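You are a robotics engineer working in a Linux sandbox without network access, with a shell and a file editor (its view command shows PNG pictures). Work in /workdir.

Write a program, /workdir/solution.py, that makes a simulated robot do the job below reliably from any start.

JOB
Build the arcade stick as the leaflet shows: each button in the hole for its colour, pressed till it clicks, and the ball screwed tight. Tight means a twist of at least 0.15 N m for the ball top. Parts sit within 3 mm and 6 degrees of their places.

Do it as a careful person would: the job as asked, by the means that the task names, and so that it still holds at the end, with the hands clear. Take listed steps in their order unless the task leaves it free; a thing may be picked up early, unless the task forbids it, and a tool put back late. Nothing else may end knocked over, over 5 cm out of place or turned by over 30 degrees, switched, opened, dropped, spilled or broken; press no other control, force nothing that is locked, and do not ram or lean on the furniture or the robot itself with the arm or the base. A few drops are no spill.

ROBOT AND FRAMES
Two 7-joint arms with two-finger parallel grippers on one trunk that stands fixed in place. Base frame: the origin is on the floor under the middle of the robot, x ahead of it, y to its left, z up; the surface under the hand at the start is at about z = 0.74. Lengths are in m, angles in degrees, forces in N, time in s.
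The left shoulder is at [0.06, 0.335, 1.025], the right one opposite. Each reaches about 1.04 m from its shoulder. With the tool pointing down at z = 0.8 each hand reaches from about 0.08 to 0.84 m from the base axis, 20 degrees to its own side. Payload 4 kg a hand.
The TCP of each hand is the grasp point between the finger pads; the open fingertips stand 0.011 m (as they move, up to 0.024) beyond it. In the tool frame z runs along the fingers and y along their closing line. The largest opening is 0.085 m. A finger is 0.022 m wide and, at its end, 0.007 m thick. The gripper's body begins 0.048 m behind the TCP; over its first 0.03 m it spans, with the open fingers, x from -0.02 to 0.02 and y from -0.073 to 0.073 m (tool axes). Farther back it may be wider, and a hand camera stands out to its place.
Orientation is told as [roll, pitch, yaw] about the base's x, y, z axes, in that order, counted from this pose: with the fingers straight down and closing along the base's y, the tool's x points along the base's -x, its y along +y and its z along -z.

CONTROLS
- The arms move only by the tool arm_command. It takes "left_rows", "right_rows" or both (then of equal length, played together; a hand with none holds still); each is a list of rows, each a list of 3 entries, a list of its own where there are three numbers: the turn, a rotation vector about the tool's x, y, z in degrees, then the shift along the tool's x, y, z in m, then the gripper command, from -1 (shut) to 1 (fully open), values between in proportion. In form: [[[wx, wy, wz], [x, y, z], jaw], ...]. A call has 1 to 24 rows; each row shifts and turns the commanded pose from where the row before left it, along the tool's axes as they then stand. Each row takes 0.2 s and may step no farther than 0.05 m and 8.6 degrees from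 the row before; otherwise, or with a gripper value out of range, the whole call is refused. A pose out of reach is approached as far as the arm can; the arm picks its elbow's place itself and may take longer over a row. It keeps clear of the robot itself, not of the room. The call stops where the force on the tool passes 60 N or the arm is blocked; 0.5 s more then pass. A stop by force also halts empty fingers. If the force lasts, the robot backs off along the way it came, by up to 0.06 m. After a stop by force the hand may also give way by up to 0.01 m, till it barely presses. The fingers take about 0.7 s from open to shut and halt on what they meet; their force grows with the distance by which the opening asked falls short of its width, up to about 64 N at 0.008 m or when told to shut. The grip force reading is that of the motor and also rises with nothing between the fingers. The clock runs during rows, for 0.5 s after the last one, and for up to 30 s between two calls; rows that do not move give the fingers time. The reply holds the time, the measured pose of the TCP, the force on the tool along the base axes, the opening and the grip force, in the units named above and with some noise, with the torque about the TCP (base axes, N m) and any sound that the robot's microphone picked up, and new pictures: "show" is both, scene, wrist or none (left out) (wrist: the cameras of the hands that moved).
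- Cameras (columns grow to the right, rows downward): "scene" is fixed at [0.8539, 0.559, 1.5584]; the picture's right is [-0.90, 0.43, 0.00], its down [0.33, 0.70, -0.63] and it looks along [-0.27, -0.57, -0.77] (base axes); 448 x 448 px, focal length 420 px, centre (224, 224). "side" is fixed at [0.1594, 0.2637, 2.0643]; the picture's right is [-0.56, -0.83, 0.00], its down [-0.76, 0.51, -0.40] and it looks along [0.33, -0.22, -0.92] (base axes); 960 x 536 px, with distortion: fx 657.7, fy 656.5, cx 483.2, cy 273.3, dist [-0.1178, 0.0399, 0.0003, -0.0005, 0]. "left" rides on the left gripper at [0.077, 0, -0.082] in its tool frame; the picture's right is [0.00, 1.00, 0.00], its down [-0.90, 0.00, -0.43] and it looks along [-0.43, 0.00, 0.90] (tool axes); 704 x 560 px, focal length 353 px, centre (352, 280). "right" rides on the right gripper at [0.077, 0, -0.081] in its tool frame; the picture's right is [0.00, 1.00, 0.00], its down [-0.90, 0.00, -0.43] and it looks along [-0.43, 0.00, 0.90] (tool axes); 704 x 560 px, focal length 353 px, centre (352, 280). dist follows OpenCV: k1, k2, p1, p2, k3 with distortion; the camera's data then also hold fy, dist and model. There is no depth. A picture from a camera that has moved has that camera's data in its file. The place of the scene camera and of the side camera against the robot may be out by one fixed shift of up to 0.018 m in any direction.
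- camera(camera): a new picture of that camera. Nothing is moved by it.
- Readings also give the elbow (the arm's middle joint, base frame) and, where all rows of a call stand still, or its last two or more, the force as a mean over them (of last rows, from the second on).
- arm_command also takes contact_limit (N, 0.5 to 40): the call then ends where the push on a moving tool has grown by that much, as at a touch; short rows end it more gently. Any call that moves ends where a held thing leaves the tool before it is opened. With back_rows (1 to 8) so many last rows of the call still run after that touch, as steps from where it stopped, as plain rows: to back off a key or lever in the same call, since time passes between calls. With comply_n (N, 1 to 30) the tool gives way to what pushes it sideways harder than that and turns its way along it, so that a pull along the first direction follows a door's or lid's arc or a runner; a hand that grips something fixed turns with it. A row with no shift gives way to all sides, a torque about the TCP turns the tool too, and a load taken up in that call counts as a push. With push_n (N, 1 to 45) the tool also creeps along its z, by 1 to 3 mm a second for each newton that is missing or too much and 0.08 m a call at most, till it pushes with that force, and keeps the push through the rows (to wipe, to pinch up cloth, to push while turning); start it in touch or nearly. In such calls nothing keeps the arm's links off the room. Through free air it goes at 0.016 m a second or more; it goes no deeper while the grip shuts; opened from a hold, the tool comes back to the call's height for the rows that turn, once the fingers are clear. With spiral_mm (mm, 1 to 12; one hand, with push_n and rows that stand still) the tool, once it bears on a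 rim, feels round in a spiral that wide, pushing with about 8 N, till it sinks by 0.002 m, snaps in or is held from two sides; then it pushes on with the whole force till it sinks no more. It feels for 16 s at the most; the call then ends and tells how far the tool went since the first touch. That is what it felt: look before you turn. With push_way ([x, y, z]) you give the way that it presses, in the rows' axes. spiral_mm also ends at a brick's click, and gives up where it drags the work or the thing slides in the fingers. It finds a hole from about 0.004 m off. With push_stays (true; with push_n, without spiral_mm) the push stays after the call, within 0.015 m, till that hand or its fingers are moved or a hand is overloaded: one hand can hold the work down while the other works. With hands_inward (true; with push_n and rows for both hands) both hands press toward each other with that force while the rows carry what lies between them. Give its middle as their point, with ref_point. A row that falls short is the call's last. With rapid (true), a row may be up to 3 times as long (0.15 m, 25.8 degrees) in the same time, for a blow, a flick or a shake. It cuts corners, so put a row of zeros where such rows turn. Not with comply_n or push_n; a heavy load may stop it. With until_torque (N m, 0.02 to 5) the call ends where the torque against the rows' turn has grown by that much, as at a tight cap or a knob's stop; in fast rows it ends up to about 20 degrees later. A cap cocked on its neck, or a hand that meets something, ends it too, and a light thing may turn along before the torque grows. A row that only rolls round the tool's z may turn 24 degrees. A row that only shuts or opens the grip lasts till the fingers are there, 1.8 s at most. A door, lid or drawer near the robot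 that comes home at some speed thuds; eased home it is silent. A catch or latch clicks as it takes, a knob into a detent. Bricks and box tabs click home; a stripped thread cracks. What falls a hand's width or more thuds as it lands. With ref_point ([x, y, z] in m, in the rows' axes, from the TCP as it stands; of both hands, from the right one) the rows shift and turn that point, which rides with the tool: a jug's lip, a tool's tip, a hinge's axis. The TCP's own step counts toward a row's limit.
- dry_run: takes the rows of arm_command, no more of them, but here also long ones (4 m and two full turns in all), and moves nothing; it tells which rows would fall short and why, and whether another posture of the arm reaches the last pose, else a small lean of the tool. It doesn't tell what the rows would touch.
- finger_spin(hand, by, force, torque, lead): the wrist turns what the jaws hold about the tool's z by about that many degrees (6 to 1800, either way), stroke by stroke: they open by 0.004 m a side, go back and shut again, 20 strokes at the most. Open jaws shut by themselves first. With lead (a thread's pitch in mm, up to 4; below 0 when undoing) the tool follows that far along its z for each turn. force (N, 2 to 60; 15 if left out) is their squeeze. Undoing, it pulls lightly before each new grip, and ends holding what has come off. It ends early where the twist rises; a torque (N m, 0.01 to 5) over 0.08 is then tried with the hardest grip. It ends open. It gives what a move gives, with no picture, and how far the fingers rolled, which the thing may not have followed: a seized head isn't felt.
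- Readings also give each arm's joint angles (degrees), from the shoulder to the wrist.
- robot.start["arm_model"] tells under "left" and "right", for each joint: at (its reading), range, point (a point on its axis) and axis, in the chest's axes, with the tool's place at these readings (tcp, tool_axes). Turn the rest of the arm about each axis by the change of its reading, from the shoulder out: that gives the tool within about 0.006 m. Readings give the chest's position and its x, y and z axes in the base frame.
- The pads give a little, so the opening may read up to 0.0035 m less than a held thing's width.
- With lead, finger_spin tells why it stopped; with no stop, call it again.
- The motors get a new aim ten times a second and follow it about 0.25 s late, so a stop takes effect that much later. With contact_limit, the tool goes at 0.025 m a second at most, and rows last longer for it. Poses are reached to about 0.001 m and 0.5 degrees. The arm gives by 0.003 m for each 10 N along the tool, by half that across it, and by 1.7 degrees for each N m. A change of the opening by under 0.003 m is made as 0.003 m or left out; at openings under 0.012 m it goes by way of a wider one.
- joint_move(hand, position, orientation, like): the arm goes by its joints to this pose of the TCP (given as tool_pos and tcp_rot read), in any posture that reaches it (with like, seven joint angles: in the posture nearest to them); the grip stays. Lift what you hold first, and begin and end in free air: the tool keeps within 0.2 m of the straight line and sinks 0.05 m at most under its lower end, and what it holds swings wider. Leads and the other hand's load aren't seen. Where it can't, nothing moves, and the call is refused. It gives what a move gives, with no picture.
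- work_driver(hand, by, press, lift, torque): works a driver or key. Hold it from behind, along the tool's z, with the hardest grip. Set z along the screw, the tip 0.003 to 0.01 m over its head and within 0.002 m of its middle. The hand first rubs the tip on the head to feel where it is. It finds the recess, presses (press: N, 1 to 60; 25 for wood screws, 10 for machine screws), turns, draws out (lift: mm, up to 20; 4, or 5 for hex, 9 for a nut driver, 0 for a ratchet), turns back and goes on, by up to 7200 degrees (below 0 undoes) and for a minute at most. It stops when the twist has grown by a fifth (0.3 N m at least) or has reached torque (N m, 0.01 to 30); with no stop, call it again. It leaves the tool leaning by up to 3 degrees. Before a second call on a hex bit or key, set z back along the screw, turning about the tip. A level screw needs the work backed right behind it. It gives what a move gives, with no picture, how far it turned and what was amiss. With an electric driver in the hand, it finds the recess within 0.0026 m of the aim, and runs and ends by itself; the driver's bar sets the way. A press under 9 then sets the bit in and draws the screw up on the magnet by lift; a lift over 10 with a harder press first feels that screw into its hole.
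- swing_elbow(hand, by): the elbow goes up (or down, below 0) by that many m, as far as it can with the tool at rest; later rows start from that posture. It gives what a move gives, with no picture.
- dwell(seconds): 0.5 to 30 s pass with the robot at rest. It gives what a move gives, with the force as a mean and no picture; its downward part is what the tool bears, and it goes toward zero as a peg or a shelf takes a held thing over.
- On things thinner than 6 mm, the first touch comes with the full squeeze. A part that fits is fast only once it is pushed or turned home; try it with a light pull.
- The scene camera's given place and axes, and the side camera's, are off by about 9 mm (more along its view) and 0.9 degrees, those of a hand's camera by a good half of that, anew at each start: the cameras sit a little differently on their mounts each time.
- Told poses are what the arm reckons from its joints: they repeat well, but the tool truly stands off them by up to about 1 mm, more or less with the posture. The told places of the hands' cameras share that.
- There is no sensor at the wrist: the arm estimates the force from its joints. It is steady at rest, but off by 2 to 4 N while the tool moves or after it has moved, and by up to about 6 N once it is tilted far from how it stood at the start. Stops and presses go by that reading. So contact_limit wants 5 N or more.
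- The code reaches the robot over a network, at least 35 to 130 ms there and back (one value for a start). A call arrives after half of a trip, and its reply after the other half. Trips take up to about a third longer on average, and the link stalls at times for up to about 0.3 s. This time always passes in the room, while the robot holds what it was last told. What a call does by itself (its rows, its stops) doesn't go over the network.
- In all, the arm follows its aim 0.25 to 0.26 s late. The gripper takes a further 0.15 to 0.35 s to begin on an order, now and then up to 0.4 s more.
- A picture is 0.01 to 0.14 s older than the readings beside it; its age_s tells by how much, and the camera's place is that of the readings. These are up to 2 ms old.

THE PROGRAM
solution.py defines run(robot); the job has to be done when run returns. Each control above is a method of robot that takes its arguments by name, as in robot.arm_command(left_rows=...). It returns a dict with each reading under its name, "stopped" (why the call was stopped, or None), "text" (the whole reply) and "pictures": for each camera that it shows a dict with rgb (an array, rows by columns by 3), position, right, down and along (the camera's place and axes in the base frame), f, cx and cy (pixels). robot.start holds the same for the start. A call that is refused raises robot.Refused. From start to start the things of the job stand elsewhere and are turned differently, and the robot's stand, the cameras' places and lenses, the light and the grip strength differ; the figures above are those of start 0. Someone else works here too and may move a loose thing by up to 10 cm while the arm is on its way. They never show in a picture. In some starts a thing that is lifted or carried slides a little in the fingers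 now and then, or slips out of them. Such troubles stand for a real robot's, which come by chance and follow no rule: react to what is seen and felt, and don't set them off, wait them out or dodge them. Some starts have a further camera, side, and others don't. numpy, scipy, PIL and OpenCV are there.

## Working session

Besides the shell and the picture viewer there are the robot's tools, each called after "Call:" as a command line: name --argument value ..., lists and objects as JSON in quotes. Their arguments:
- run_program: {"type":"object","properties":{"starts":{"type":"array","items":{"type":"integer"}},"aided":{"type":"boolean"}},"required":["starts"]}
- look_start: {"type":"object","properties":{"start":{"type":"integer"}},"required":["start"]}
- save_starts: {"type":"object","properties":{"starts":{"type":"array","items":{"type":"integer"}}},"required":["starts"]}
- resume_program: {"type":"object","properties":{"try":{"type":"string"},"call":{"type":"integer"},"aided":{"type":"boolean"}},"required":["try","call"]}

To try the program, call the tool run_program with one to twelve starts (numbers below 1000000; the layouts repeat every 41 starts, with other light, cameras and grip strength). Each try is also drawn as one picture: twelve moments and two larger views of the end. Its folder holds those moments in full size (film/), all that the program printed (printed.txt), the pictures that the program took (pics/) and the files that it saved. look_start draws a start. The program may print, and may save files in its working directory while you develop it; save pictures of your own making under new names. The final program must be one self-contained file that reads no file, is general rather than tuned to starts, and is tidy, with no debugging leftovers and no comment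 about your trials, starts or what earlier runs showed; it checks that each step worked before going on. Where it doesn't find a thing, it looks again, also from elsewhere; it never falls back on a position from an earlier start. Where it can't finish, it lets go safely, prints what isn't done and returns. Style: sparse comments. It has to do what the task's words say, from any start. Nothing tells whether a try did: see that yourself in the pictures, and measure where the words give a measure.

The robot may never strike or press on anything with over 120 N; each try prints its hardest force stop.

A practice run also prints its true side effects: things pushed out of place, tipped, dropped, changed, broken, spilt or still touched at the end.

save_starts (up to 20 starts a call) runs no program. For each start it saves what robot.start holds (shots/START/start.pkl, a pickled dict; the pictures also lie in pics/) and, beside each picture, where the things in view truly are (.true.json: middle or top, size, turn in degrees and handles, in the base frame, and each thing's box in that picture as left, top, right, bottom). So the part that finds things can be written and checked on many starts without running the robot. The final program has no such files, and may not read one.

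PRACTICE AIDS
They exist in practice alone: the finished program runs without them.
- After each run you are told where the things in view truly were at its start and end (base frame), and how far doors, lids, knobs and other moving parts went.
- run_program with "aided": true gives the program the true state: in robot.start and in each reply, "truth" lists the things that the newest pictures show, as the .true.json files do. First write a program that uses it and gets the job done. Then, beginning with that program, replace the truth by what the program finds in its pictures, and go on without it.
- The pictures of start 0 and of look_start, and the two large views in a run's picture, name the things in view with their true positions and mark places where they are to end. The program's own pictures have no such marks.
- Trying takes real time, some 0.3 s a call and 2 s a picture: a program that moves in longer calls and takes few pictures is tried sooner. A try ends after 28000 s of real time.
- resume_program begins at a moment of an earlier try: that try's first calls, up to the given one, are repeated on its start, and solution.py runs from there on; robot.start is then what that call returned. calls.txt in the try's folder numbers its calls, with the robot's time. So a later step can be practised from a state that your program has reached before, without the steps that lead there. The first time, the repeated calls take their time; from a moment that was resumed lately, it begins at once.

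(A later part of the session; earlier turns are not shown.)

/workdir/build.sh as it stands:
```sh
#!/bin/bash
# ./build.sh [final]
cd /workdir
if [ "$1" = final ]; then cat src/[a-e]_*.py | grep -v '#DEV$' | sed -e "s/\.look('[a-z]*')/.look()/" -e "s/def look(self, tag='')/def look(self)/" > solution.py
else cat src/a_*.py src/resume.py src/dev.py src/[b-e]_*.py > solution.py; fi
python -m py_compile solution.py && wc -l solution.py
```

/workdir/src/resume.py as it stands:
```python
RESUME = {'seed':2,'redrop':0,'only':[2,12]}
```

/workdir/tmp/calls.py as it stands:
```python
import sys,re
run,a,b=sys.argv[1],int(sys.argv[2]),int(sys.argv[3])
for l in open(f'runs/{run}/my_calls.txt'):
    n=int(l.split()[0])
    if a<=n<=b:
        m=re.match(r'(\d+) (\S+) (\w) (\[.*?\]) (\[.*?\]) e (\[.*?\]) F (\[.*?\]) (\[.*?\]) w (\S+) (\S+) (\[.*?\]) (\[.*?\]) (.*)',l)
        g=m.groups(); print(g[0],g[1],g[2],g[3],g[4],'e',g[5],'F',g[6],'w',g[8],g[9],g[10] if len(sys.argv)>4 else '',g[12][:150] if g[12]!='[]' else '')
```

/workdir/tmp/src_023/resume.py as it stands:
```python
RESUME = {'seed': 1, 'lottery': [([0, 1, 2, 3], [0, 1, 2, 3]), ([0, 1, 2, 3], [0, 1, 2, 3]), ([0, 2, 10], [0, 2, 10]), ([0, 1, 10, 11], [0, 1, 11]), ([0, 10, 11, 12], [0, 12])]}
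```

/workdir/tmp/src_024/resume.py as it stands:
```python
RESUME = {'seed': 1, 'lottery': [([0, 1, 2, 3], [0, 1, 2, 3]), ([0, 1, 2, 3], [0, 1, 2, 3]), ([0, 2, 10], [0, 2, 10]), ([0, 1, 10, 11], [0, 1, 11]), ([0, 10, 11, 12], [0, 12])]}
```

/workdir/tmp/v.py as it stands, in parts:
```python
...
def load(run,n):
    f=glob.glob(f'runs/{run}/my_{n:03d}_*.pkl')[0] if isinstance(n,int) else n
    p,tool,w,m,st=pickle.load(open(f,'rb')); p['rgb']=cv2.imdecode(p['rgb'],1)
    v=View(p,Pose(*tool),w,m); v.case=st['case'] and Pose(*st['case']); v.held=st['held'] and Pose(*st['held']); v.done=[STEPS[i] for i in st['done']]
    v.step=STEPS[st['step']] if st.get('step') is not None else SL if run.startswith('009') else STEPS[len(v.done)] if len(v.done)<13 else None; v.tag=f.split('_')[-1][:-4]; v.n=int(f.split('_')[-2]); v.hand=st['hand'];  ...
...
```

```bash
cd /workdir && python tmp/calls.py 030_start12 128 156 x | cut -c1-215 | sed 's/ e \[[^]]*\]//; s/ w 0.08[0-9]* [0-9.]*//'; grep leant runs/030_start12/my_calls.txt | cut -c150-420
```

```text
128 140.4 r [0.446, 0.0466, 1.0148] [3.5, -2.1, 25.8] F [1.1, -39.9, -2.7] [25.0, 34.5, -32.7, 70.0, 16.1, 77.0, 150.2] ['right hand out of reach, approached as far as the arm c
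129 141.3 r [0.446, 0.0465, 1.0149] [3.5, -2.1, 25.8] F [1.2, -39.9, -2.7] [25.0, 34.5, -32.7, 70.0, 16.1, 77.0, 150.2] ['right hand out of reach, approached as far as the arm can: ro
130 142.3 r [0.446, 0.0465, 1.0149] [3.5, -2.1, 25.8] F [1.3, -40.0, -2.8] [25.0, 34.5, -32.7, 70.0, 16.1, 77.0, 150.2] ['right hand out of reach, approached as far as the arm can: ro
131 143.2 r [0.446, 0.0465, 1.0149] [3.5, -2.1, 25.8] F [1.3, -40.0, -2.7] [25.0, 34.5, -32.7, 70.0, 16.1, 77.0, 150.2] ['right hand out of reach, approached as far as the arm can: ro
132 146.6 r [0.6778, -0.2048, 1.041] [-2.5, -5.0, -10.1] F [1.2, -0.7, 0.6] [7.0, 46.4, -20.2, 39.7, 19.2, 92.5, 150.4] 
133 148.2 r [0.6864, -0.2215, 1.0174] [1.5, -5.0, -10.3] F [-0.1, -1.0, 0.6] [2.5, 45.7, -20.6, 45.5, 15.5, 85.5, 152.7] 
134 149.2 r [0.6865, -0.2215, 1.0174] [1.5, -5.0, -10.3] F [0.0, -1.0, 0.6] [2.5, 45.7, -20.6, 45.5, 15.5, 85.5, 152.7] 
136 150.8 r [0.5684, -0.2961, 1.0185] [1.1, -2.0, -17.2] F [1.3, -0.5, 1.4] [-9.8, 29.0, -22.2, 75.5, 10.8, 75.3, 150.6] 
137 152.1 r [0.4908, -0.3461, 1.0197] [0.3, 0.1, -21.8] F [0.2, -1.0, -0.8] [-18.2, 19.8, -21.9, 88.9, 7.4, 72.7, 153.5] 
138 153.1 r [0.491, -0.3457, 1.0195] [0.1, 0.2, -21.8] F [0.1, -0.5, -0.4] [-18.0, 20.0, -21.9, 88.7, 7.5, 72.9, 153.3] 
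140 155.2 r [0.4427, -0.2598, 1.0201] [0.1, 0.1, -8.6] F [0.7, -1.3, 1.6] [-11.7, 15.0, -27.9, 96.0, 7.2, 70.9, 153.7] 
141 156.2 r [0.4426, -0.2597, 1.0199] [0.1, 0.1, -8.5] F [0.7, -1.2, 1.6] [-11.7, 15.0, -27.9, 96.1, 7.2, 70.8, 153.7] ['right hand out of reach, approached as far as the arm can: 
142 157.1 r [0.4426, -0.2597, 1.02] [0.1, 0.1, -8.5] F [0.6, -1.4, 1.5] [-11.7, 15.0, -27.9, 96.1, 7.2, 70.8, 153.7] ['right hand out of reach, approached as far as the arm can: ro
143 158.0 r [0.4426, -0.2597, 1.02] [0.1, 0.1, -8.5] F [0.7, -1.3, 1.6] [-11.7, 15.0, -27.9, 96.1, 7.2, 70.8, 153.7] ['right hand out of reach, approached as far as the arm can: ro
144 159.2 r [0.4103, -0.2002, 1.0199] [-0.2, -0.1, 0.8] F [0.0, -1.5, 0.7] [-5.8, 13.3, -32.3, 98.6, 7.7, 70.3, 152.4] 
145 160.3 r [0.4106, -0.2005, 1.0198] [-0.1, 0.0, 0.7] F [0.0, -1.4, 0.7] [-5.9, 13.4, -32.3, 98.6, 7.6, 70.3, 152.5] 
147 161.4 r [0.4106, -0.2005, 1.0199] [-0.1, 0.0, 0.7] F [0.0, -1.5, 0.6] [-5.9, 13.4, -32.3, 98.6, 7.6, 70.3, 152.5] ['right hand out of reach, approached as far as the arm can: r
148 162.4 r [0.4106, -0.2005, 1.0199] [-0.1, 0.0, 0.7] F [0.0, -1.5, 0.6] [-5.9, 13.4, -32.3, 98.6, 7.6, 70.3, 152.5] ['right hand out of reach, approached as far as the arm can: r
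149 163.3 r [0.4106, -0.2005, 1.0199] [-0.1, 0.0, 0.7] F [0.0, -1.5, 0.7] [-5.9, 13.4, -32.3, 98.6, 7.6, 70.3, 152.5] ['right hand out of reach, approached as far as the arm can: r
150 166.2 r [0.4087, -0.1959, 1.0286] [-1.1, -1.8, 1.5] F [-0.5, -0.3, 1.5] [-24.9, 18.8, -62.1, 98.1, 19.4, 72.9, 139.9] ['the right upper arm leant on something, up to 75 N
151 167.1 r [0.4081, -0.1792, 1.0285] [-1.1, -1.8, 1.5] F [0.3, -1.0, 1.5] [-21.3, 19.8, -61.6, 97.1, 20.2, 73.4, 136.9] ['hardest press of base, trunk or arm so far: 75 N', 'stops
152 169.3 r [0.408, -0.1793, 1.0288] [-1.1, -1.8, 1.5] F [0.5, -0.6, -0.4] [7.3, 11.4, -21.0, 97.9, 6.2, 70.3, 151.5] ['right hand out of reach, approached as far as the arm can: r
153 171.5 r [0.4146, -0.2923, 1.0113] [-0.2, -1.1, -23.3] F [-0.3, -0.7, 1.4] [-4.2, 8.9, -12.4, 103.7, 2.9, 66.7, 147.5] ['hardest press of base, trunk or arm so far: 75 N', 'stop
154 172.8 r [0.4192, -0.3581, 1.0] [0.1, 0.1, -40.2] F [0.5, -2.2, 0.7] [-10.4, 10.4, -6.8, 104.0, 1.2, 65.7, 143.1] ['hardest press of base, trunk or arm so far: 75 N', 'stops so 
155 174.2 l [0.4318, 0.159, 1.0663] [0.0, 0.0, 0.2] F [0.1, -1.2, -0.3] [0.6, 16.5, -32.3, 86.0, 8.9, 80.0, 146.5] ['left hand out of reach, approached as far as the arm can: row 1', 
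156 175.1 l [0.4318, 0.159, 1.0664] [0.0, -0.1, 0.2] F [0.1, -1.3, -0.3] [0.6, 16.5, -32.3, 86.0, 8.9, 80.0, 146.4] ['left hand out of reach, approached as far as the arm can: row 1',
, -62.1, 98.1, 19.4, 72.9, 139.9] [0.1751, -0.393, 1.4251] ['the right upper arm leant on something, up to 75 N', 'hardest press of base, trunk or arm so far: 75 N', 'stops so far: 1', 'stopped in row 1 (right hand): the arm was blocked (upper arm on something outside); 
```

```bash
cd /workdir; echo 'RESUME = None' > src/resume.py && ./build.sh final && awk 'length>120 {print FILENAME": "FNR": "length}' solution.py; grep -n "DEV\|note(\|dev_\|pickle\|open(" solution.py; python -m pyflakes solution.py 2>&1 | head; python - <<'E'
import ast,re,collections
src=open('/workdir/solution.py').read(); t=ast.parse(src)
names=collections.Counter(re.findall(r'[A-Za-z_]\w*',src))
for n in ast.walk(t):
    if isinstance(n,(ast.FunctionDef,ast.ClassDef)) and names[n.name]<2: print('unused',n.name)
    if isinstance(n,ast.Assign):
        for x in ast.walk(n):
            if isinstance(x,ast.Name) and isinstance(x.ctx,ast.Store) and names[x.id]<2: print('unused var',x.id)
    if isinstance(n,ast.FunctionDef):
        st={x.id for x in ast.walk(n) if isinstance(x,ast.Name) and isinstance(x.ctx,ast.Store)}|{a.arg for a in n.args.args}
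        ld={x.id for x in ast.walk(n) if isinstance(x,ast.Name) and isinstance(x.ctx,ast.Load)}
        if st-ld-{'_','self'}: print(n.name,st-ld-{'_','self'})
E
grep -n -B2 -A3 "^class View\|^class Arm\|^# A grasp\|^Step = " solution.py | head -50; mkdir -p tmp/src_031 && cp src/* tmp/src_031/
```

```text
1365 solution.py
python3.13: No module named pyflakes
unused run
169-
170-
171:class View:
172-    """A picture with its camera. The mount is the error of the camera's told pose."""
173-
174-    def __init__(self, picture, tool, width, mount):
--
557-
558-
559:class Arm:
560-    """One arm with its gripper and camera. Poses are those of the fingers as the camera sees them."""
561-
562-    def __init__(self, robot, name):
--
783-
784-
785:# A grasp holds the part's pose turned to match the tool. Its goal is the yaw at which the part goes
786-# into its place, or else the tool's pose that sets a fallen part down in a better way.
787-Grasp = namedtuple('Grasp', 'cost part tool width tilt')
788-Plan = namedtuple('Plan', 'cost grasp yaw set_down')
--
881-
882-
883:Step = namedtuple('Step', 'kind colour hole hand')
884-STEPS = ([Step(SMALL, 'white', 8, 'left'), Step(SMALL, 'orange', 9, 'left')]
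885-         + [Step(BIG, colour, hole, 'right') for hole, colour in
886-            enumerate(('blue', 'yellow', 'green', 'red', 'green', 'red', 'blue', 'yellow'))]
```

Call:
run_program --starts '[40,44,46,47,48,58,94,107,109,120,82,83]'

```text
start 40: the program ran to its end; ended at 836 s after 654 calls; force stops 0; side effects: none; picture: runs/031_start40/film.png
truly, at the start (base frame, m): arcade stick middle [0.582, 0.069, 0.785], turned 5.0 degrees; shaft sleeve middle [0.651, 0.41, 0.757], turned 91.0 degrees; dust washer middle [0.652, 0.35, 0.757], turned 91.0 degrees; arcade button middle [0.615, -0.305, 0.758], turned 90.0 degrees; arcade button middle [0.55, -0.175, 0.758], turned 90.0 degrees; arcade button middle [0.68, -0.175, 0.758], turned 90.0 degrees; arcade button middle [0.55, -0.24, 0.758], turned 90.0 degrees; arcade button middle [0.55, -0.305, 0.758], turned 90.0 degrees; arcade button middle [0.668, -0.299, 0.758], turned 107.0 degrees; arcade button middle [0.616, -0.217, 0.758], turned 39.0 degrees; arcade button middle [0.68, -0.24, 0.758], turned 90.0 degrees; small arcade button middle [0.571, 0.41, 0.758], turned 91.0 degrees; small arcade button middle [0.658, 0.297, 0.758], turned -69.0 degrees; ball top middle [0.578, 0.273, 0.76], turned 48.0 degrees; bottom letter boxes door middle [0.547, -0.556, 1.07], turned to 0.0 degrees (shut 0.0, open 105.0); network plug middle [0.566, -0.388, 0.746], turned 90.0 degrees
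truly, at the end (base frame, m): arcade stick middle [0.582, 0.069, 0.785], turned 5.0 degrees; shaft sleeve middle [0.496, 0.049, 0.808], turned 47.0 degrees; dust washer middle [0.497, 0.049, 0.796], turned 57.0 degrees; arcade button middle [0.578, 0.072, 0.791], turned 125.0 degrees; arcade button middle [0.681, 0.05, 0.791], turned 94.0 degrees; arcade button middle [0.577, 0.033, 0.791], turned 97.0 degrees; arcade button middle [0.609, 0.05, 0.791], turned 100.0 degrees; arcade button middle [0.646, 0.092, 0.791], turned 120.0 degrees; arcade button middle [0.682, 0.09, 0.791], turned 137.0 degrees; arcade button middle [0.645, 0.053, 0.791], turned 50.0 degrees; arcade button middle [0.61, 0.089, 0.791], turned 118.0 degrees; small arcade button middle [0.458, 0.132, 0.791], turned 56.0 degrees; small arcade button middle [0.498, 0.135, 0.791], turned -88.0 degrees; ball top middle [0.496, 0.049, 0.838], turned -8.0 degrees; bottom letter boxes door middle [0.547, -0.556, 1.07], turned to 0.0 degrees (shut 0.0, open 105.0); network plug middle [0.566, -0.388, 0.746], turned 90.0 degrees
truly, parts that move: bottom letter boxes door turns from 0 (shut) to 105 (open) degrees: 0 at the start, 0 to 0 on the way, 0 at the end
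The green button in hole 3: it is no longer where it was.

start 44: the program ran to its end; ended at 834 s after 648 calls; force stops 0; side effects: none; picture: runs/031_start44/film.png
truly, at the start (base frame, m): arcade stick middle [0.562, -0.035, 0.785], turned -8.0 degrees; shaft sleeve middle [0.645, 0.355, 0.757], turned 90.0 degrees; dust washer middle [0.645, 0.295, 0.757], turned 90.0 degrees; arcade button middle [0.612, -0.36, 0.758], turned 89.0 degrees; arcade button middle [0.549, -0.229, 0.758], turned 89.0 degrees; arcade button middle [0.64, -0.221, 0.758], turned -134.0 degrees; arcade button middle [0.548, -0.294, 0.758], turned 89.0 degrees; arcade button middle [0.547, -0.359, 0.758], turned 89.0 degrees; arcade button middle [0.613, -0.295, 0.758], turned 89.0 degrees; arcade button middle [0.669, -0.358, 0.758], turned -10.0 degrees; arcade button middle [0.678, -0.296, 0.758], turned 89.0 degrees; small arcade button middle [0.565, 0.358, 0.758], turned 90.0 degrees; small arcade button middle [0.567, 0.251, 0.758], turned 37.0 degrees; ball top middle [0.679, 0.225, 0.761], turned -74.0 degrees; bottom letter boxes door middle [0.547, -0.606, 1.07], turned to 0.0 degrees (shut 0.0, open 105.0); network plug middle [0.566, -0.438, 0.746], turned 90.0 degrees
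truly, at the end (base frame, m): arcade stick middle [0.562, -0.035, 0.785], turned -8.0 degrees; shaft sleeve middle [0.473, -0.034, 0.808], turned 36.0 degrees; dust washer middle [0.473, -0.035, 0.796], turned 52.0 degrees; arcade button middle [0.559, -0.03, 0.791], turned 123.0 degrees; arcade button middle [0.593, -0.021, 0.791], turned 109.0 degrees; arcade button middle [0.629, -0.026, 0.791], turned -116.0 degrees; arcade button middle [0.584, -0.059, 0.791], turned 92.0 degrees; arcade button middle [0.549, -0.068, 0.791], turned 101.0 degrees; arcade button middle [0.664, -0.037, 0.791], turned 111.0 degrees; arcade button middle [0.62, -0.064, 0.791], turned 2.0 degrees; arcade button middle [0.654, -0.075, 0.791], turned 94.0 degrees; small arcade button middle [0.456, 0.055, 0.791], turned 52.0 degrees; small arcade button middle [0.495, 0.05, 0.791], turned 13.0 degrees; ball top middle [0.473, -0.034, 0.838], turned -135.0 degrees; bottom letter boxes door middle [0.547, -0.606, 1.07], turned to 0.0 degrees (shut 0.0, open 105.0); network plug middle [0.566, -0.438, 0.746], turned 90.0 degrees
truly, parts that move: bottom letter boxes door turns from 0 (shut) to 105 (open) degrees: 0 at the start, 0 to 0 on the way, 0 at the end
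The blue button in hole 1: the right arm fell short.

start 46: the program ran to its end; ended at 836 s after 647 calls; force stops 0; side effects: none; picture: runs/031_start46/film.png
truly, at the start (base frame, m): arcade stick middle [0.676, 0.102, 0.785], turned -87.0 degrees; shaft sleeve middle [0.665, 0.457, 0.757], turned 94.0 degrees; dust washer middle [0.669, 0.397, 0.757], turned 94.0 degrees; arcade button middle [0.684, -0.214, 0.758], turned 86.0 degrees; arcade button middle [0.6, -0.125, 0.758], turned 90.0 degrees; arcade button middle [0.734, -0.107, 0.758], turned -42.0 degrees; arcade button middle [0.66, -0.275, 0.758], turned 149.0 degrees; arcade button middle [0.619, -0.179, 0.758], turned 131.0 degrees; arcade button middle [0.745, -0.243, 0.758], turned -88.0 degrees; arcade button middle [0.665, -0.125, 0.758], turned 90.0 degrees; arcade button middle [0.73, -0.19, 0.758], turned 90.0 degrees; small arcade button middle [0.585, 0.455, 0.758], turned 94.0 degrees; small arcade button middle [0.61, 0.411, 0.758], turned 94.0 degrees; ball top middle [0.625, 0.315, 0.761], turned 38.0 degrees; lever parts tray middle [0.628, 0.4, 0.75], turned -86.0 degrees; bottom letter boxes door middle [0.597, -0.506, 1.07], turned to 0.0 degrees (shut 0.0, open 105.0)
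truly, at the end (base frame, m): arcade stick middle [0.676, 0.102, 0.785], turned -87.0 degrees; shaft sleeve middle [0.66, 0.189, 0.808], turned 75.0 degrees; dust washer middle [0.66, 0.189, 0.796], turned 76.0 degrees; arcade button middle [0.68, 0.106, 0.791], turned 112.0 degrees; arcade button middle [0.696, 0.074, 0.791], turned 65.0 degrees; arcade button middle [0.641, 0.108, 0.791], turned -27.0 degrees; arcade button middle [0.657, 0.076, 0.791], turned 153.0 degrees; arcade button middle [0.698, 0.038, 0.791], turned 100.0 degrees; arcade button middle [0.694, 0.002, 0.791], turned -124.0 degrees; arcade button middle [0.659, 0.04, 0.791], turned 44.0 degrees; arcade button middle [0.655, 0.004, 0.791], turned 49.0 degrees; small arcade button middle [0.744, 0.224, 0.791], turned 72.0 degrees; small arcade button middle [0.746, 0.184, 0.791], turned 73.0 degrees; ball top middle [0.659, 0.189, 0.838], turned -4.0 degrees; bottom letter boxes door middle [0.597, -0.506, 1.07], turned to 0.0 degrees (shut 0.0, open 105.0); network plug middle [0.616, -0.382, 0.746], turned 90.0 degrees
truly, parts that move: bottom letter boxes door turns from 0 (shut) to 105 (open) degrees: 0 at the start, 0 to 0 on the way, 0 at the end

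start 47: the program ran to its end; ended at 844 s after 650 calls; force stops 0; side effects: none; picture: runs/031_start47/film.png
truly, at the start (base frame, m): arcade stick middle [0.58, 0.115, 0.785], turned -93.0 degrees; shaft sleeve middle [0.642, 0.454, 0.757], turned 88.0 degrees; dust washer middle [0.64, 0.394, 0.757], turned 88.0 degrees; arcade button middle [0.684, -0.237, 0.758], turned -2.0 degrees; arcade button middle [0.618, -0.264, 0.758], turned 54.0 degrees; arcade button middle [0.565, -0.137, 0.758], turned 169.0 degrees; arcade button middle [0.55, -0.19, 0.758], turned 90.0 degrees; arcade button middle [0.55, -0.255, 0.758], turned 90.0 degrees; arcade button middle [0.615, -0.19, 0.758], turned 90.0 degrees; arcade button middle [0.615, -0.125, 0.758], turned 90.0 degrees; arcade button middle [0.68, -0.19, 0.758], turned 90.0 degrees; small arcade button middle [0.562, 0.46, 0.758], turned 88.0 degrees; small arcade button middle [0.655, 0.335, 0.758], turned 5.0 degrees; ball top middle [0.578, 0.341, 0.76], turned 88.0 degrees; button tray middle [0.615, -0.19, 0.744], turned -90.0 degrees; network plug middle [0.566, -0.338, 0.746], turned 90.0 degrees
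truly, at the end (base frame, m): arcade stick middle [0.58, 0.115, 0.785], turned -93.0 degrees; shaft sleeve middle [0.572, 0.204, 0.808], turned 57.0 degrees; dust washer middle [0.571, 0.204, 0.796], turned 69.0 degrees; arcade button middle [0.556, 0.055, 0.791], turned -12.0 degrees; arcade button middle [0.596, 0.085, 0.791], turned 28.0 degrees; arcade button middle [0.545, 0.125, 0.791], turned -128.0 degrees; arcade button middle [0.557, 0.091, 0.791], turned 80.0 degrees; arcade button middle [0.594, 0.049, 0.791], turned 42.0 degrees; arcade button middle [0.587, 0.014, 0.791], turned 28.0 degrees; arcade button middle [0.584, 0.119, 0.791], turned 110.0 degrees; arcade button middle [0.548, 0.02, 0.791], turned 43.0 degrees; small arcade button middle [0.66, 0.229, 0.791], turned 64.0 degrees; small arcade button middle [0.658, 0.189, 0.791], turned -12.0 degrees; ball top middle [0.572, 0.204, 0.838], turned 35.0 degrees; bottom letter boxes door middle [0.547, -0.506, 1.07], turned to 0.0 degrees (shut 0.0, open 105.0); network plug middle [0.566, -0.338, 0.746], turned 90.0 degrees
truly, parts that move: bottom letter boxes door turns from 0 (shut) to 105 (open) degrees: 0 at the start, 0 to 0 on the way, 0 at the end

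start 48: the program ran to its end; ended at 859 s after 643 calls; force stops 0; side effects: none; picture: runs/031_start48/film.png
truly, at the start (base frame, m): arcade stick middle [0.569, -0.014, 0.785], turned -8.0 degrees; shaft sleeve middle [0.627, 0.354, 0.757], turned 94.0 degrees; dust washer middle [0.631, 0.294, 0.757], turned 94.0 degrees; arcade button middle [0.657, -0.358, 0.758], turned -102.0 degrees; arcade button middle [0.55, -0.225, 0.758], turned 90.0 degrees; arcade button middle [0.701, -0.212, 0.758], turned -83.0 degrees; arcade button middle [0.552, -0.279, 0.758], turned -103.0 degrees; arcade button middle [0.596, -0.363, 0.758], turned 50.0 degrees; arcade button middle [0.615, -0.29, 0.758], turned 90.0 degrees; arcade button middle [0.615, -0.225, 0.758], turned 90.0 degrees; arcade button middle [0.68, -0.29, 0.758], turned 90.0 degrees; small arcade button middle [0.547, 0.351, 0.758], turned 94.0 degrees; small arcade button middle [0.577, 0.301, 0.758], turned 115.0 degrees; ball top middle [0.604, 0.215, 0.76], turned -73.0 degrees; bottom letter boxes door middle [0.547, -0.606, 1.07], turned to 0.0 degrees (shut 0.0, open 105.0); network plug middle [0.566, -0.438, 0.746], turned 90.0 degrees
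truly, at the end (base frame, m): arcade stick middle [0.569, -0.014, 0.785], turned -8.0 degrees; shaft sleeve middle [0.481, -0.014, 0.808], turned 41.0 degrees; dust washer middle [0.481, -0.014, 0.796], turned 54.0 degrees; arcade button middle [0.566, -0.01, 0.791], turned -67.0 degrees; arcade button middle [0.662, -0.054, 0.791], turned 88.0 degrees; arcade button middle [0.557, -0.048, 0.791], turned -85.0 degrees; arcade button middle [0.591, -0.038, 0.791], turned -92.0 degrees; arcade button middle [0.636, -0.005, 0.791], turned 85.0 degrees; arcade button middle [0.671, -0.016, 0.791], turned 110.0 degrees; arcade button middle [0.627, -0.043, 0.791], turned 91.0 degrees; arcade button middle [0.601, 0.0, 0.791], turned 117.0 degrees; small arcade button middle [0.462, 0.075, 0.791], turned 58.0 degrees; small arcade button middle [0.502, 0.07, 0.791], turned 88.0 degrees; ball top middle [0.481, -0.014, 0.838], turned -129.0 degrees; bottom letter boxes door middle [0.547, -0.606, 1.07], turned to 0.0 degrees (shut 0.0, open 105.0); network plug middle [0.566, -0.438, 0.746], turned 90.0 degrees
truly, parts that move: bottom letter boxes door turns from 0 (shut) to 105 (open) degrees: 0 at the start, 0 to 0 on the way, 0 at the end

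start 58: the program ran to its end; ended at 853 s after 676 calls; force stops 0; side effects: none; picture: runs/031_start58/film.png
truly, at the start (base frame, m): arcade stick middle [0.655, 0.104, 0.785], turned 25.0 degrees; shaft sleeve middle [0.754, 0.459, 0.757], turned 89.0 degrees; dust washer middle [0.753, 0.399, 0.757], turned 89.0 degrees; arcade button middle [0.733, -0.252, 0.758], turned -71.0 degrees; arcade button middle [0.702, -0.102, 0.758], turned 143.0 degrees; arcade button middle [0.803, -0.11, 0.758], turned -170.0 degrees; arcade button middle [0.65, -0.19, 0.758], turned 90.0 degrees; arcade button middle [0.66, -0.247, 0.758], turned 123.0 degrees; arcade button middle [0.794, -0.274, 0.758], turned 152.0 degrees; arcade button middle [0.727, -0.165, 0.758], turned -72.0 degrees; arcade button middle [0.797, -0.172, 0.758], turned -49.0 degrees; small arcade button middle [0.674, 0.463, 0.758], turned 89.0 degrees; small arcade button middle [0.673, 0.407, 0.758], turned 89.0 degrees; ball top middle [0.679, 0.353, 0.76], turned -161.0 degrees; bottom letter boxes door middle [0.647, -0.506, 1.07], turned to 0.0 degrees (shut 0.0, open 105.0); network plug middle [0.666, -0.338, 0.746], turned 90.0 degrees
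truly, at the end (base frame, m): arcade stick middle [0.655, 0.104, 0.785], turned 25.0 degrees; shaft sleeve middle [0.581, 0.056, 0.808], turned 70.0 degrees; dust washer middle [0.582, 0.056, 0.796], turned 56.0 degrees; arcade button middle [0.649, 0.106, 0.791], turned -43.0 degrees; arcade button middle [0.673, 0.133, 0.791], turned 160.0 degrees; arcade button middle [0.662, 0.069, 0.791], turned 170.0 degrees; arcade button middle [0.686, 0.096, 0.791], turned 112.0 degrees; arcade button middle [0.706, 0.148, 0.791], turned 152.0 degrees; arcade button middle [0.741, 0.158, 0.791], turned -176.0 degrees; arcade button middle [0.719, 0.112, 0.791], turned -76.0 degrees; arcade button middle [0.754, 0.121, 0.791], turned -50.0 degrees; small arcade button middle [0.516, 0.121, 0.791], turned 52.0 degrees; small arcade button middle [0.553, 0.138, 0.791], turned 60.0 degrees; ball top middle [0.58, 0.056, 0.838], turned 136.0 degrees; bottom letter boxes door middle [0.647, -0.506, 1.07], turned to 0.0 degrees (shut 0.0, open 105.0); network plug middle [0.666, -0.382, 0.746], turned 90.0 degrees
truly, parts that move: bottom letter boxes door turns from 0 (shut) to 105 (open) degrees: 0 at the start, 0 to 0 on the way, 0 at the end

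start 94: the program ran to its end; ended at 1055 s after 774 calls; force stops 0; side effects: none; picture: runs/031_start94/film.png
truly, at the start (base frame, m): arcade stick middle [0.763, 0.122, 0.785], turned -95.0 degrees; shaft sleeve middle [0.745, 0.455, 0.757], turned 90.0 degrees; dust washer middle [0.745, 0.395, 0.757], turned 90.0 degrees; arcade button middle [0.715, -0.255, 0.758], turned 90.0 degrees; arcade button middle [0.668, -0.127, 0.758], turned 88.0 degrees; arcade button middle [0.767, -0.246, 0.758], turned -36.0 degrees; arcade button middle [0.65, -0.19, 0.758], turned 90.0 degrees; arcade button middle [0.65, -0.255, 0.758], turned 90.0 degrees; arcade button middle [0.715, -0.19, 0.758], turned 90.0 degrees; arcade button middle [0.715, -0.125, 0.758], turned 90.0 degrees; arcade button middle [0.802, -0.134, 0.758], turned -20.0 degrees; small arcade button middle [0.665, 0.458, 0.758], turned 90.0 degrees; small arcade button middle [0.665, 0.402, 0.758], turned 90.0 degrees; ball top middle [0.663, 0.319, 0.76], turned -31.0 degrees; lever parts tray middle [0.705, 0.4, 0.75], turned -90.0 degrees; bottom letter boxes door middle [0.647, -0.506, 1.07], turned to 0.0 degrees (shut 0.0, open 105.0)
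truly, at the end (base frame, m): arcade stick middle [0.762, 0.122, 0.785], turned -95.0 degrees; shaft sleeve middle [0.758, 0.211, 0.808], turned 88.0 degrees; dust washer middle [0.759, 0.212, 0.796], turned 77.0 degrees; arcade button middle [0.767, 0.126, 0.791], turned 159.0 degrees; arcade button middle [0.778, 0.092, 0.791], turned 74.0 degrees; arcade button middle [0.775, 0.056, 0.791], turned -15.0 degrees; arcade button middle [0.766, 0.02, 0.791], turned 105.0 degrees; arcade button middle [0.728, 0.133, 0.791], turned 114.0 degrees; arcade button middle [0.739, 0.099, 0.791], turned 81.0 degrees; arcade button middle [0.736, 0.063, 0.791], turned 104.0 degrees; arcade button middle [0.727, 0.028, 0.791], turned -5.0 degrees; small arcade button middle [0.846, 0.233, 0.791], turned 73.0 degrees; small arcade button middle [0.843, 0.194, 0.791], turned 74.0 degrees; ball top middle [0.758, 0.211, 0.838], turned -105.0 degrees; bottom letter boxes door middle [0.647, -0.506, 1.07], turned to 0.0 degrees (shut 0.0, open 105.0); network plug middle [0.666, -0.338, 0.746], turned 90.0 degrees
truly, parts that move: bottom letter boxes door turns from 0 (shut) to 105 (open) degrees: 0 at the start, 0 to 0 on the way, 0 at the end
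The blue button in hole 1: the right arm was stopped: stopped in row 7 (right hand): the held thing left the tool; the commanded pose is now the measured one.

start 107: the program ran to its end; ended at 905 s after 658 calls; force stops 0; side effects: none; picture: runs/031_start107/film.png
truly, at the start (base frame, m): arcade stick middle [0.7, 0.106, 0.785], turned -98.0 degrees; shaft sleeve middle [0.695, 0.455, 0.757], turned 90.0 degrees; dust washer middle [0.695, 0.395, 0.757], turned 90.0 degrees; arcade button middle [0.651, -0.257, 0.758], turned -171.0 degrees; arcade button middle [0.635, -0.116, 0.758], turned 123.0 degrees; arcade button middle [0.74, -0.106, 0.758], turned -70.0 degrees; arcade button middle [0.748, -0.242, 0.758], turned 18.0 degrees; arcade button middle [0.6, -0.255, 0.758], turned 90.0 degrees; arcade button middle [0.665, -0.19, 0.758], turned 90.0 degrees; arcade button middle [0.6, -0.173, 0.758], turned 88.0 degrees; arcade button middle [0.73, -0.19, 0.758], turned 90.0 degrees; small arcade button middle [0.615, 0.458, 0.758], turned 90.0 degrees; small arcade button middle [0.615, 0.402, 0.758], turned 90.0 degrees; ball top middle [0.727, 0.316, 0.761], turned -40.0 degrees; button tray middle [0.665, -0.19, 0.744], turned -90.0 degrees; bottom letter boxes door middle [0.597, -0.506, 1.07], turned to 0.0 degrees (shut 0.0, open 105.0)
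truly, at the end (base frame, m): arcade stick middle [0.7, 0.106, 0.785], turned -98.0 degrees; shaft sleeve middle [0.701, 0.195, 0.808], turned 88.0 degrees; dust washer middle [0.701, 0.195, 0.796], turned 79.0 degrees; arcade button middle [0.705, 0.11, 0.791], turned -142.0 degrees; arcade button middle [0.66, 0.014, 0.791], turned 62.0 degrees; arcade button middle [0.667, 0.119, 0.791], turned -54.0 degrees; arcade button middle [0.698, 0.004, 0.791], turned 36.0 degrees; arcade button middle [0.709, 0.039, 0.791], turned 60.0 degrees; arcade button middle [0.676, 0.084, 0.791], turned 72.0 degrees; arcade button middle [0.671, 0.049, 0.791], turned 103.0 degrees; arcade button middle [0.714, 0.075, 0.791], turned 75.0 degrees; small arcade button middle [0.79, 0.213, 0.791], turned 76.0 degrees; small arcade button middle [0.784, 0.173, 0.791], turned 70.0 degrees; ball top middle [0.701, 0.195, 0.838], turned -80.0 degrees; bottom letter boxes door middle [0.597, -0.506, 1.07], turned to 0.0 degrees (shut 0.0, open 105.0); network plug middle [0.616, -0.338, 0.746], turned 90.0 degrees
truly, parts that move: bottom letter boxes door turns from 0 (shut) to 105 (open) degrees: 0 at the start, 0 to 0 on the way, 0 at the end

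start 109: the program ran to its end; ended at 842 s after 662 calls; force stops 0; side effects: none; picture: runs/031_start109/film.png
truly, at the start (base frame, m): arcade stick middle [0.608, 0.109, 0.785], turned 178.0 degrees; shaft sleeve middle [0.645, 0.455, 0.757], turned 90.0 degrees; dust washer middle [0.645, 0.395, 0.757], turned 90.0 degrees; arcade button middle [0.692, -0.264, 0.758], turned 41.0 degrees; arcade button middle [0.561, -0.109, 0.758], turned 63.0 degrees; arcade button middle [0.68, -0.125, 0.758], turned 90.0 degrees; arcade button middle [0.55, -0.19, 0.758], turned 90.0 degrees; arcade button middle [0.55, -0.255, 0.758], turned 90.0 degrees; arcade button middle [0.629, -0.256, 0.758], turned -161.0 degrees; arcade button middle [0.633, -0.109, 0.758], turned -88.0 degrees; arcade button middle [0.68, -0.19, 0.758], turned 90.0 degrees; small arcade button middle [0.565, 0.458, 0.758], turned 90.0 degrees; small arcade button middle [0.565, 0.402, 0.758], turned 90.0 degrees; ball top middle [0.658, 0.321, 0.76], turned -50.0 degrees; button tray middle [0.615, -0.19, 0.744], turned -90.0 degrees; network plug middle [0.566, -0.338, 0.746], turned 90.0 degrees
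truly, at the end (base frame, m): arcade stick middle [0.608, 0.109, 0.785], turned 178.0 degrees; shaft sleeve middle [0.697, 0.119, 0.808], turned 83.0 degrees; dust washer middle [0.698, 0.119, 0.796], turned 67.0 degrees; arcade button middle [0.612, 0.105, 0.791], turned 73.0 degrees; arcade button middle [0.512, 0.139, 0.791], turned 55.0 degrees; arcade button middle [0.543, 0.093, 0.791], turned 114.0 degrees; arcade button middle [0.507, 0.1, 0.791], turned 118.0 degrees; arcade button middle [0.617, 0.144, 0.791], turned 119.0 degrees; arcade button middle [0.584, 0.131, 0.791], turned -155.0 degrees; arcade button middle [0.548, 0.132, 0.791], turned -96.0 degrees; arcade button middle [0.579, 0.092, 0.791], turned 118.0 degrees; small arcade button middle [0.724, 0.032, 0.791], turned 53.0 degrees; small arcade button middle [0.684, 0.033, 0.791], turned 57.0 degrees; ball top middle [0.697, 0.119, 0.838], turned -97.0 degrees; bottom letter boxes door middle [0.547, -0.506, 1.07], turned to 0.0 degrees (shut 0.0, open 105.0); network plug middle [0.566, -0.338, 0.746], turned 90.0 degrees
truly, parts that move: bottom letter boxes door turns from 0 (shut) to 105 (open) degrees: 0 at the start, 0 to 0 on the way, 0 at the end

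start 120: the program ran to its end; ended at 834 s after 653 calls; force stops 0; side effects: none; picture: runs/031_start120/film.png
truly, at the start (base frame, m): arcade stick middle [0.646, 0.097, 0.785], turned 6.0 degrees; shaft sleeve middle [0.695, 0.455, 0.757], turned 90.0 degrees; dust washer middle [0.695, 0.395, 0.757], turned 90.0 degrees; arcade button middle [0.681, -0.276, 0.758], turned 74.0 degrees; arcade button middle [0.6, -0.125, 0.758], turned 90.0 degrees; arcade button middle [0.752, -0.113, 0.758], turned -142.0 degrees; arcade button middle [0.6, -0.19, 0.758], turned 90.0 degrees; arcade button middle [0.61, -0.239, 0.758], turned -9.0 degrees; arcade button middle [0.665, -0.19, 0.758], turned 90.0 degrees; arcade button middle [0.665, -0.125, 0.758], turned 90.0 degrees; arcade button middle [0.742, -0.247, 0.758], turned 10.0 degrees; small arcade button middle [0.615, 0.458, 0.758], turned 90.0 degrees; small arcade button middle [0.626, 0.406, 0.758], turned 172.0 degrees; ball top middle [0.635, 0.34, 0.76], turned 90.0 degrees; lever parts tray middle [0.655, 0.4, 0.75], turned -90.0 degrees; bottom letter boxes door middle [0.597, -0.506, 1.07], turned to 0.0 degrees (shut 0.0, open 105.0)
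truly, at the end (base frame, m): arcade stick middle [0.646, 0.097, 0.785], turned 6.0 degrees; shaft sleeve middle [0.56, 0.075, 0.808], turned 51.0 degrees; dust washer middle [0.559, 0.075, 0.796], turned 59.0 degrees; arcade button middle [0.641, 0.1, 0.791], turned 104.0 degrees; arcade button middle [0.745, 0.08, 0.791], turned 100.0 degrees; arcade button middle [0.708, 0.122, 0.791], turned -125.0 degrees; arcade button middle [0.673, 0.079, 0.791], turned 103.0 degrees; arcade button middle [0.642, 0.061, 0.791], turned 14.0 degrees; arcade button middle [0.745, 0.12, 0.791], turned 112.0 degrees; arcade button middle [0.709, 0.082, 0.791], turned 93.0 degrees; arcade button middle [0.673, 0.118, 0.791], turned 41.0 degrees; small arcade button middle [0.52, 0.158, 0.791], turned 56.0 degrees; small arcade button middle [0.56, 0.162, 0.791], turned 145.0 degrees; ball top middle [0.56, 0.075, 0.838], turned 31.0 degrees; bottom letter boxes door middle [0.597, -0.506, 1.07], turned to 0.0 degrees (shut 0.0, open 105.0); network plug middle [0.616, -0.338, 0.746], turned 90.0 degrees
truly, parts that move: bottom letter boxes door turns from 0 (shut) to 105 (open) degrees: 0 at the start, 0 to 0 on the way, 0 at the end

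start 82: the program ran to its end; ended at 867 s after 657 calls; force stops 0; side effects: none; picture: runs/031_start82/film.png
truly, at the start (base frame, m): arcade stick middle [0.602, 0.032, 0.785], turned 15.0 degrees; shaft sleeve middle [0.657, 0.409, 0.757], turned 90.0 degrees; dust washer middle [0.657, 0.349, 0.757], turned 90.0 degrees; arcade button middle [0.607, -0.298, 0.758], turned -103.0 degrees; arcade button middle [0.55, -0.175, 0.758], turned 90.0 degrees; arcade button middle [0.681, -0.162, 0.758], turned -158.0 degrees; arcade button middle [0.55, -0.24, 0.758], turned 90.0 degrees; arcade button middle [0.55, -0.305, 0.758], turned 90.0 degrees; arcade button middle [0.618, -0.209, 0.758], turned -133.0 degrees; arcade button middle [0.683, -0.313, 0.758], turned -15.0 degrees; arcade button middle [0.68, -0.24, 0.758], turned 90.0 degrees; small arcade button middle [0.577, 0.412, 0.758], turned 90.0 degrees; small arcade button middle [0.619, 0.276, 0.758], turned 9.0 degrees; ball top middle [0.682, 0.293, 0.76], turned 7.0 degrees; bottom letter boxes door middle [0.547, -0.556, 1.07], turned to 0.0 degrees (shut 0.0, open 105.0); button tray middle [0.615, -0.24, 0.744], turned -90.0 degrees
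truly, at the end (base frame, m): arcade stick middle [0.602, 0.032, 0.785], turned 15.0 degrees; shaft sleeve middle [0.52, -0.001, 0.808], turned 57.0 degrees; dust washer middle [0.521, -0.001, 0.796], turned 56.0 degrees; arcade button middle [0.597, 0.035, 0.791], turned -73.0 degrees; arcade button middle [0.703, 0.031, 0.791], turned 102.0 degrees; arcade button middle [0.603, -0.003, 0.791], turned -142.0 degrees; arcade button middle [0.632, 0.018, 0.791], turned 111.0 degrees; arcade button middle [0.661, 0.066, 0.791], turned 120.0 degrees; arcade button middle [0.697, 0.069, 0.791], turned -114.0 degrees; arcade button middle [0.667, 0.027, 0.791], turned 14.0 degrees; arcade button middle [0.626, 0.057, 0.791], turned 116.0 degrees; small arcade button middle [0.47, 0.074, 0.791], turned 50.0 degrees; small arcade button middle [0.508, 0.085, 0.791], turned -14.0 degrees; ball top middle [0.52, -0.001, 0.838], turned -50.0 degrees; bottom letter boxes door middle [0.547, -0.556, 1.07], turned to 0.0 degrees (shut 0.0, open 105.0); network plug middle [0.566, -0.388, 0.746], turned 90.0 degrees
truly, parts that move: bottom letter boxes door turns from 0 (shut) to 105 (open) degrees: 0 at the start, 0 to 0 on the way, 0 at the end

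start 83: the program ran to its end; ended at 858 s after 681 calls; force stops 0; side effects: none; picture: runs/031_start83/film.png
truly, at the start (base frame, m): arcade stick middle [0.564, 0.06, 0.785], turned 174.0 degrees; shaft sleeve middle [0.645, 0.405, 0.757], turned 90.0 degrees; dust washer middle [0.645, 0.345, 0.757], turned 90.0 degrees; arcade button middle [0.684, -0.303, 0.758], turned -158.0 degrees; arcade button middle [0.608, -0.233, 0.758], turned -26.0 degrees; arcade button middle [0.67, -0.188, 0.758], turned -30.0 degrees; arcade button middle [0.55, -0.24, 0.758], turned 90.0 degrees; arcade button middle [0.549, -0.326, 0.758], turned 41.0 degrees; arcade button middle [0.612, -0.305, 0.758], turned -138.0 degrees; arcade button middle [0.615, -0.175, 0.758], turned 90.0 degrees; arcade button middle [0.68, -0.24, 0.758], turned 90.0 degrees; small arcade button middle [0.565, 0.408, 0.758], turned 90.0 degrees; small arcade button middle [0.565, 0.352, 0.758], turned 90.0 degrees; ball top middle [0.663, 0.267, 0.76], turned 126.0 degrees; lever parts tray middle [0.605, 0.35, 0.75], turned -90.0 degrees; bottom letter boxes door middle [0.547, -0.556, 1.07], turned to 0.0 degrees (shut 0.0, open 105.0)
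truly, at the end (base frame, m): arcade stick middle [0.564, 0.06, 0.785], turned 174.0 degrees; shaft sleeve middle [0.653, 0.063, 0.808], turned 63.0 degrees; dust washer middle [0.653, 0.063, 0.796], turned 67.0 degrees; arcade button middle [0.505, 0.086, 0.791], turned -149.0 degrees; arcade button middle [0.534, 0.044, 0.791], turned 9.0 degrees; arcade button middle [0.576, 0.094, 0.791], turned -16.0 degrees; arcade button middle [0.541, 0.083, 0.791], turned 89.0 degrees; arcade button middle [0.498, 0.048, 0.791], turned 83.0 degrees; arcade button middle [0.462, 0.057, 0.791], turned -102.0 degrees; arcade button middle [0.568, 0.055, 0.791], turned 114.0 degrees; arcade button middle [0.47, 0.096, 0.791], turned 128.0 degrees; small arcade button middle [0.674, -0.026, 0.791], turned 52.0 degrees; small arcade button middle [0.635, -0.022, 0.791], turned 60.0 degrees; ball top middle [0.653, 0.063, 0.838], turned 81.0 degrees; bottom letter boxes door middle [0.547, -0.556, 1.07], turned to 0.0 degrees (shut 0.0, open 105.0); network plug middle [0.566, -0.388, 0.746], turned 90.0 degrees
truly, parts that move: bottom letter boxes door turns from 0 (shut) to 105 (open) degrees: 0 at the start, 0 to 0 on the way, 0 at the end
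The green button in hole 3: the right arm was stopped: stopped in row 10 (right hand): the held thing left the tool; the commanded pose is now the measured one.
```

```bash
cd /workdir; cp solution.py tmp/solution_031.py; ls runs/031_start44; head -c 1500 runs/031_start44/calls.txt; echo; tail -5 runs/031_start44/calls.txt | cut -c1-300; cat runs/031_start44/printed.txt
```

```text
calls.txt
film
film.png
pics
printed.txt
solution.py
1 1.2 s arm_command
2 2.2 s arm_command
3 3.4 s arm_command
4 4.3 s arm_command
5 4.4 s camera
6 6.4 s arm_command
7 7.4 s arm_command
8 7.5 s camera
9 9.2 s arm_command
10 10.2 s arm_command
11 10.3 s camera
12 12.5 s arm_command
13 13.5 s arm_command
14 13.6 s camera
15 17.0 s arm_command
16 18.0 s arm_command
17 18.1 s camera
18 20.9 s arm_command
19 21.9 s arm_command
20 22.0 s camera
21 24.1 s arm_command
22 25.3 s arm_command
23 27.1 s arm_command
24 27.1 s camera
25 28.4 s arm_command
26 29.4 s arm_command
27 30.4 s arm_command
28 30.5 s camera
29 32.5 s arm_command
30 33.5 s arm_command
31 33.5 s camera
32 34.8 s swing_elbow
33 36.6 s arm_command
34 37.6 s arm_command
35 37.6 s camera
36 40.0 s arm_command
37 41.2 s arm_command
38 41.3 s camera
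39 44.2 s arm_command
40 45.2 s arm_command
41 45.3 s camera
42 48.9 s arm_command
43 49.9 s arm_command
44 49.9 s camera
45 50.9 s arm_command
46 52.7 s arm_command
47 54.3 s arm_command
48 55.6 s arm_command
49 57.2 s arm_command
50 59.7 s arm_command
51 60.6 s arm_command
52 60.7 s camera
53 62.0 s arm_command
54 63.0 s arm_command
55 63.1 s camera
56 64.1 s arm_command
57 64.8 s arm_command
58 65.6 s arm_command
59 67.4 s arm_command
60 68.4 s arm_command
61 68.5 s camera
62 69.8 s arm_command
63 71.2 s arm_command
64 72.5 s arm_command
65 73.5 s arm_command
66 73.6 s camera
67 74.9 s arm_command
68 77.1 s arm_command
69 78.1 s arm_command
70 79.0 s arm_command
71 80.0 s arm_command
72 81.8 s arm_command
73 82.8 s arm_comma
644 827.6 s arm_command
645 828.6 s arm_command
646 828.6 s camera
647 831.2 s arm_command
648 833.7 s arm_command
The blue button in hole 1: the right arm fell short.
```

```bash
cd /workdir && python - <<'E'
import glob,json,cv2,numpy as np
for f in sorted(glob.glob('runs/031_start44/pics/*_right.json'))[:22]:
    d=json.load(open(f)); print(f.split('/')[-1],d['position'],d['down'])
ims=[]
for s in (40,44,46,47,48,58,94,107,109,120,82,83):
    f=sorted(glob.glob(f'runs/031_start{s}/pics/*_left.png'))[-1]
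    im=cv2.resize(cv2.imread(f),None,fx=.5,fy=.5,interpolation=cv2.INTER_AREA); cv2.putText(im,str(s),(5,25),0,.8,(0,255,255),2); ims.append(im)
cv2.imwrite('tmp/a.png',np.vstack([np.hstack(ims[i:i+4]) for i in (0,4,8)]))
E
sed -n 120,175p runs/031_start44/calls.txt | tr '\n' ';' | sed 's/arm_command/a/g; s/ s / /g'
```

```text
000_right.json [0.3553, -0.3302, 1.1665] [0.9019, -0.0017, 0.432]
143_right.json [0.4807, -0.0067, 1.0766] [0.8759, 0.2239, 0.4273]
147_right.json [0.4493, 0.0231, 1.0165] [0.6768, -0.5982, 0.429]
151_right.json [0.585, 0.0499, 1.0265] [-0.2208, -0.8745, 0.4319]
154_right.json [0.4774, -0.0864, 1.0067] [0.9025, 0.0158, 0.4304]
158_right.json [0.6033, -0.2099, 1.093] [0.8472, -0.1652, 0.505]
162_right.json [0.4191, -0.3179, 1.102] [0.8374, -0.3332, 0.4332]
166_right.json [0.333, -0.2008, 1.1015] [0.9026, 0.008, 0.4304]
173_right.json [0.3718, 0.0406, 1.1021] [0.8045, 0.4088, 0.4309]
179_right.json [0.5631, 0.0265, 1.0819] [0.8043, 0.1578, 0.5729]
182_right.json [0.5455, -0.2581, 1.0152] [0.8726, -0.229, 0.4315]
185_right.json [0.5401, -0.3309, 0.9645] [0.8311, -0.3523, 0.4304]
189_right.json [0.54, -0.3312, 0.8937] [0.8311, -0.3524, 0.4302]
198_right.json [0.482, -0.0464, 0.9644] [0.8859, 0.1753, 0.4295]
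201_right.json [0.4821, -0.0461, 0.9234] [0.8864, 0.1755, 0.4284]
207_right.json [0.4837, -0.0469, 0.9023] [0.8896, 0.1734, 0.4227]
213_right.json [0.4834, -0.0461, 0.9501] [0.8866, 0.1754, 0.428]
226_right.json [0.5451, -0.2586, 1.0151] [0.8739, -0.2219, 0.4326]
229_right.json [0.4719, -0.219, 0.9644] [0.8938, -0.1259, 0.4304]
233_right.json [0.4724, -0.2183, 0.8938] [0.8938, -0.1257, 0.4306]
241_right.json [0.5173, -0.0366, 0.9645] [0.8876, 0.1588, 0.4323]
244_right.json [0.5169, -0.0359, 0.9228] [0.8876, 0.1587, 0.4324]
120 150.0 camera;121 151.1 swing_elbow;122 153.1 a;123 154.1 a;124 154.2 camera;125 156.5 a;126 157.5 a;127 157.6 camera;128 160.8 a;129 161.8 a;130 161.9 camera;131 164.1 a;132 165.1 a;133 165.1 camera;134 167.3 a;135 168.5 a;136 170.2 a;137 170.3 camera;138 171.5 a;139 172.5 a;140 173.4 a;141 173.5 camera;142 174.4 swing_elbow;143 175.3 swing_elbow;144 176.2 swing_elbow;145 178.2 a;146 179.2 a;147 179.2 camera;148 180.4 swing_elbow;149 181.6 swing_elbow;150 183.4 a;151 184.4 a;152 184.5 camera;153 186.9 a;154 187.8 a;155 187.9 camera;156 190.4 a;157 191.4 a;158 191.5 camera;159 195.0 a;160 196.0 a;161 196.1 camera;162 197.1 a;163 198.9 a;164 200.2 a;165 201.6 a;166 203.0 a;167 205.4 a;168 206.4 a;169 206.5 camera;170 207.8 a;171 208.8 a;172 208.9 camera;173 209.8 a;174 210.6 a;175 211.4 a;
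```

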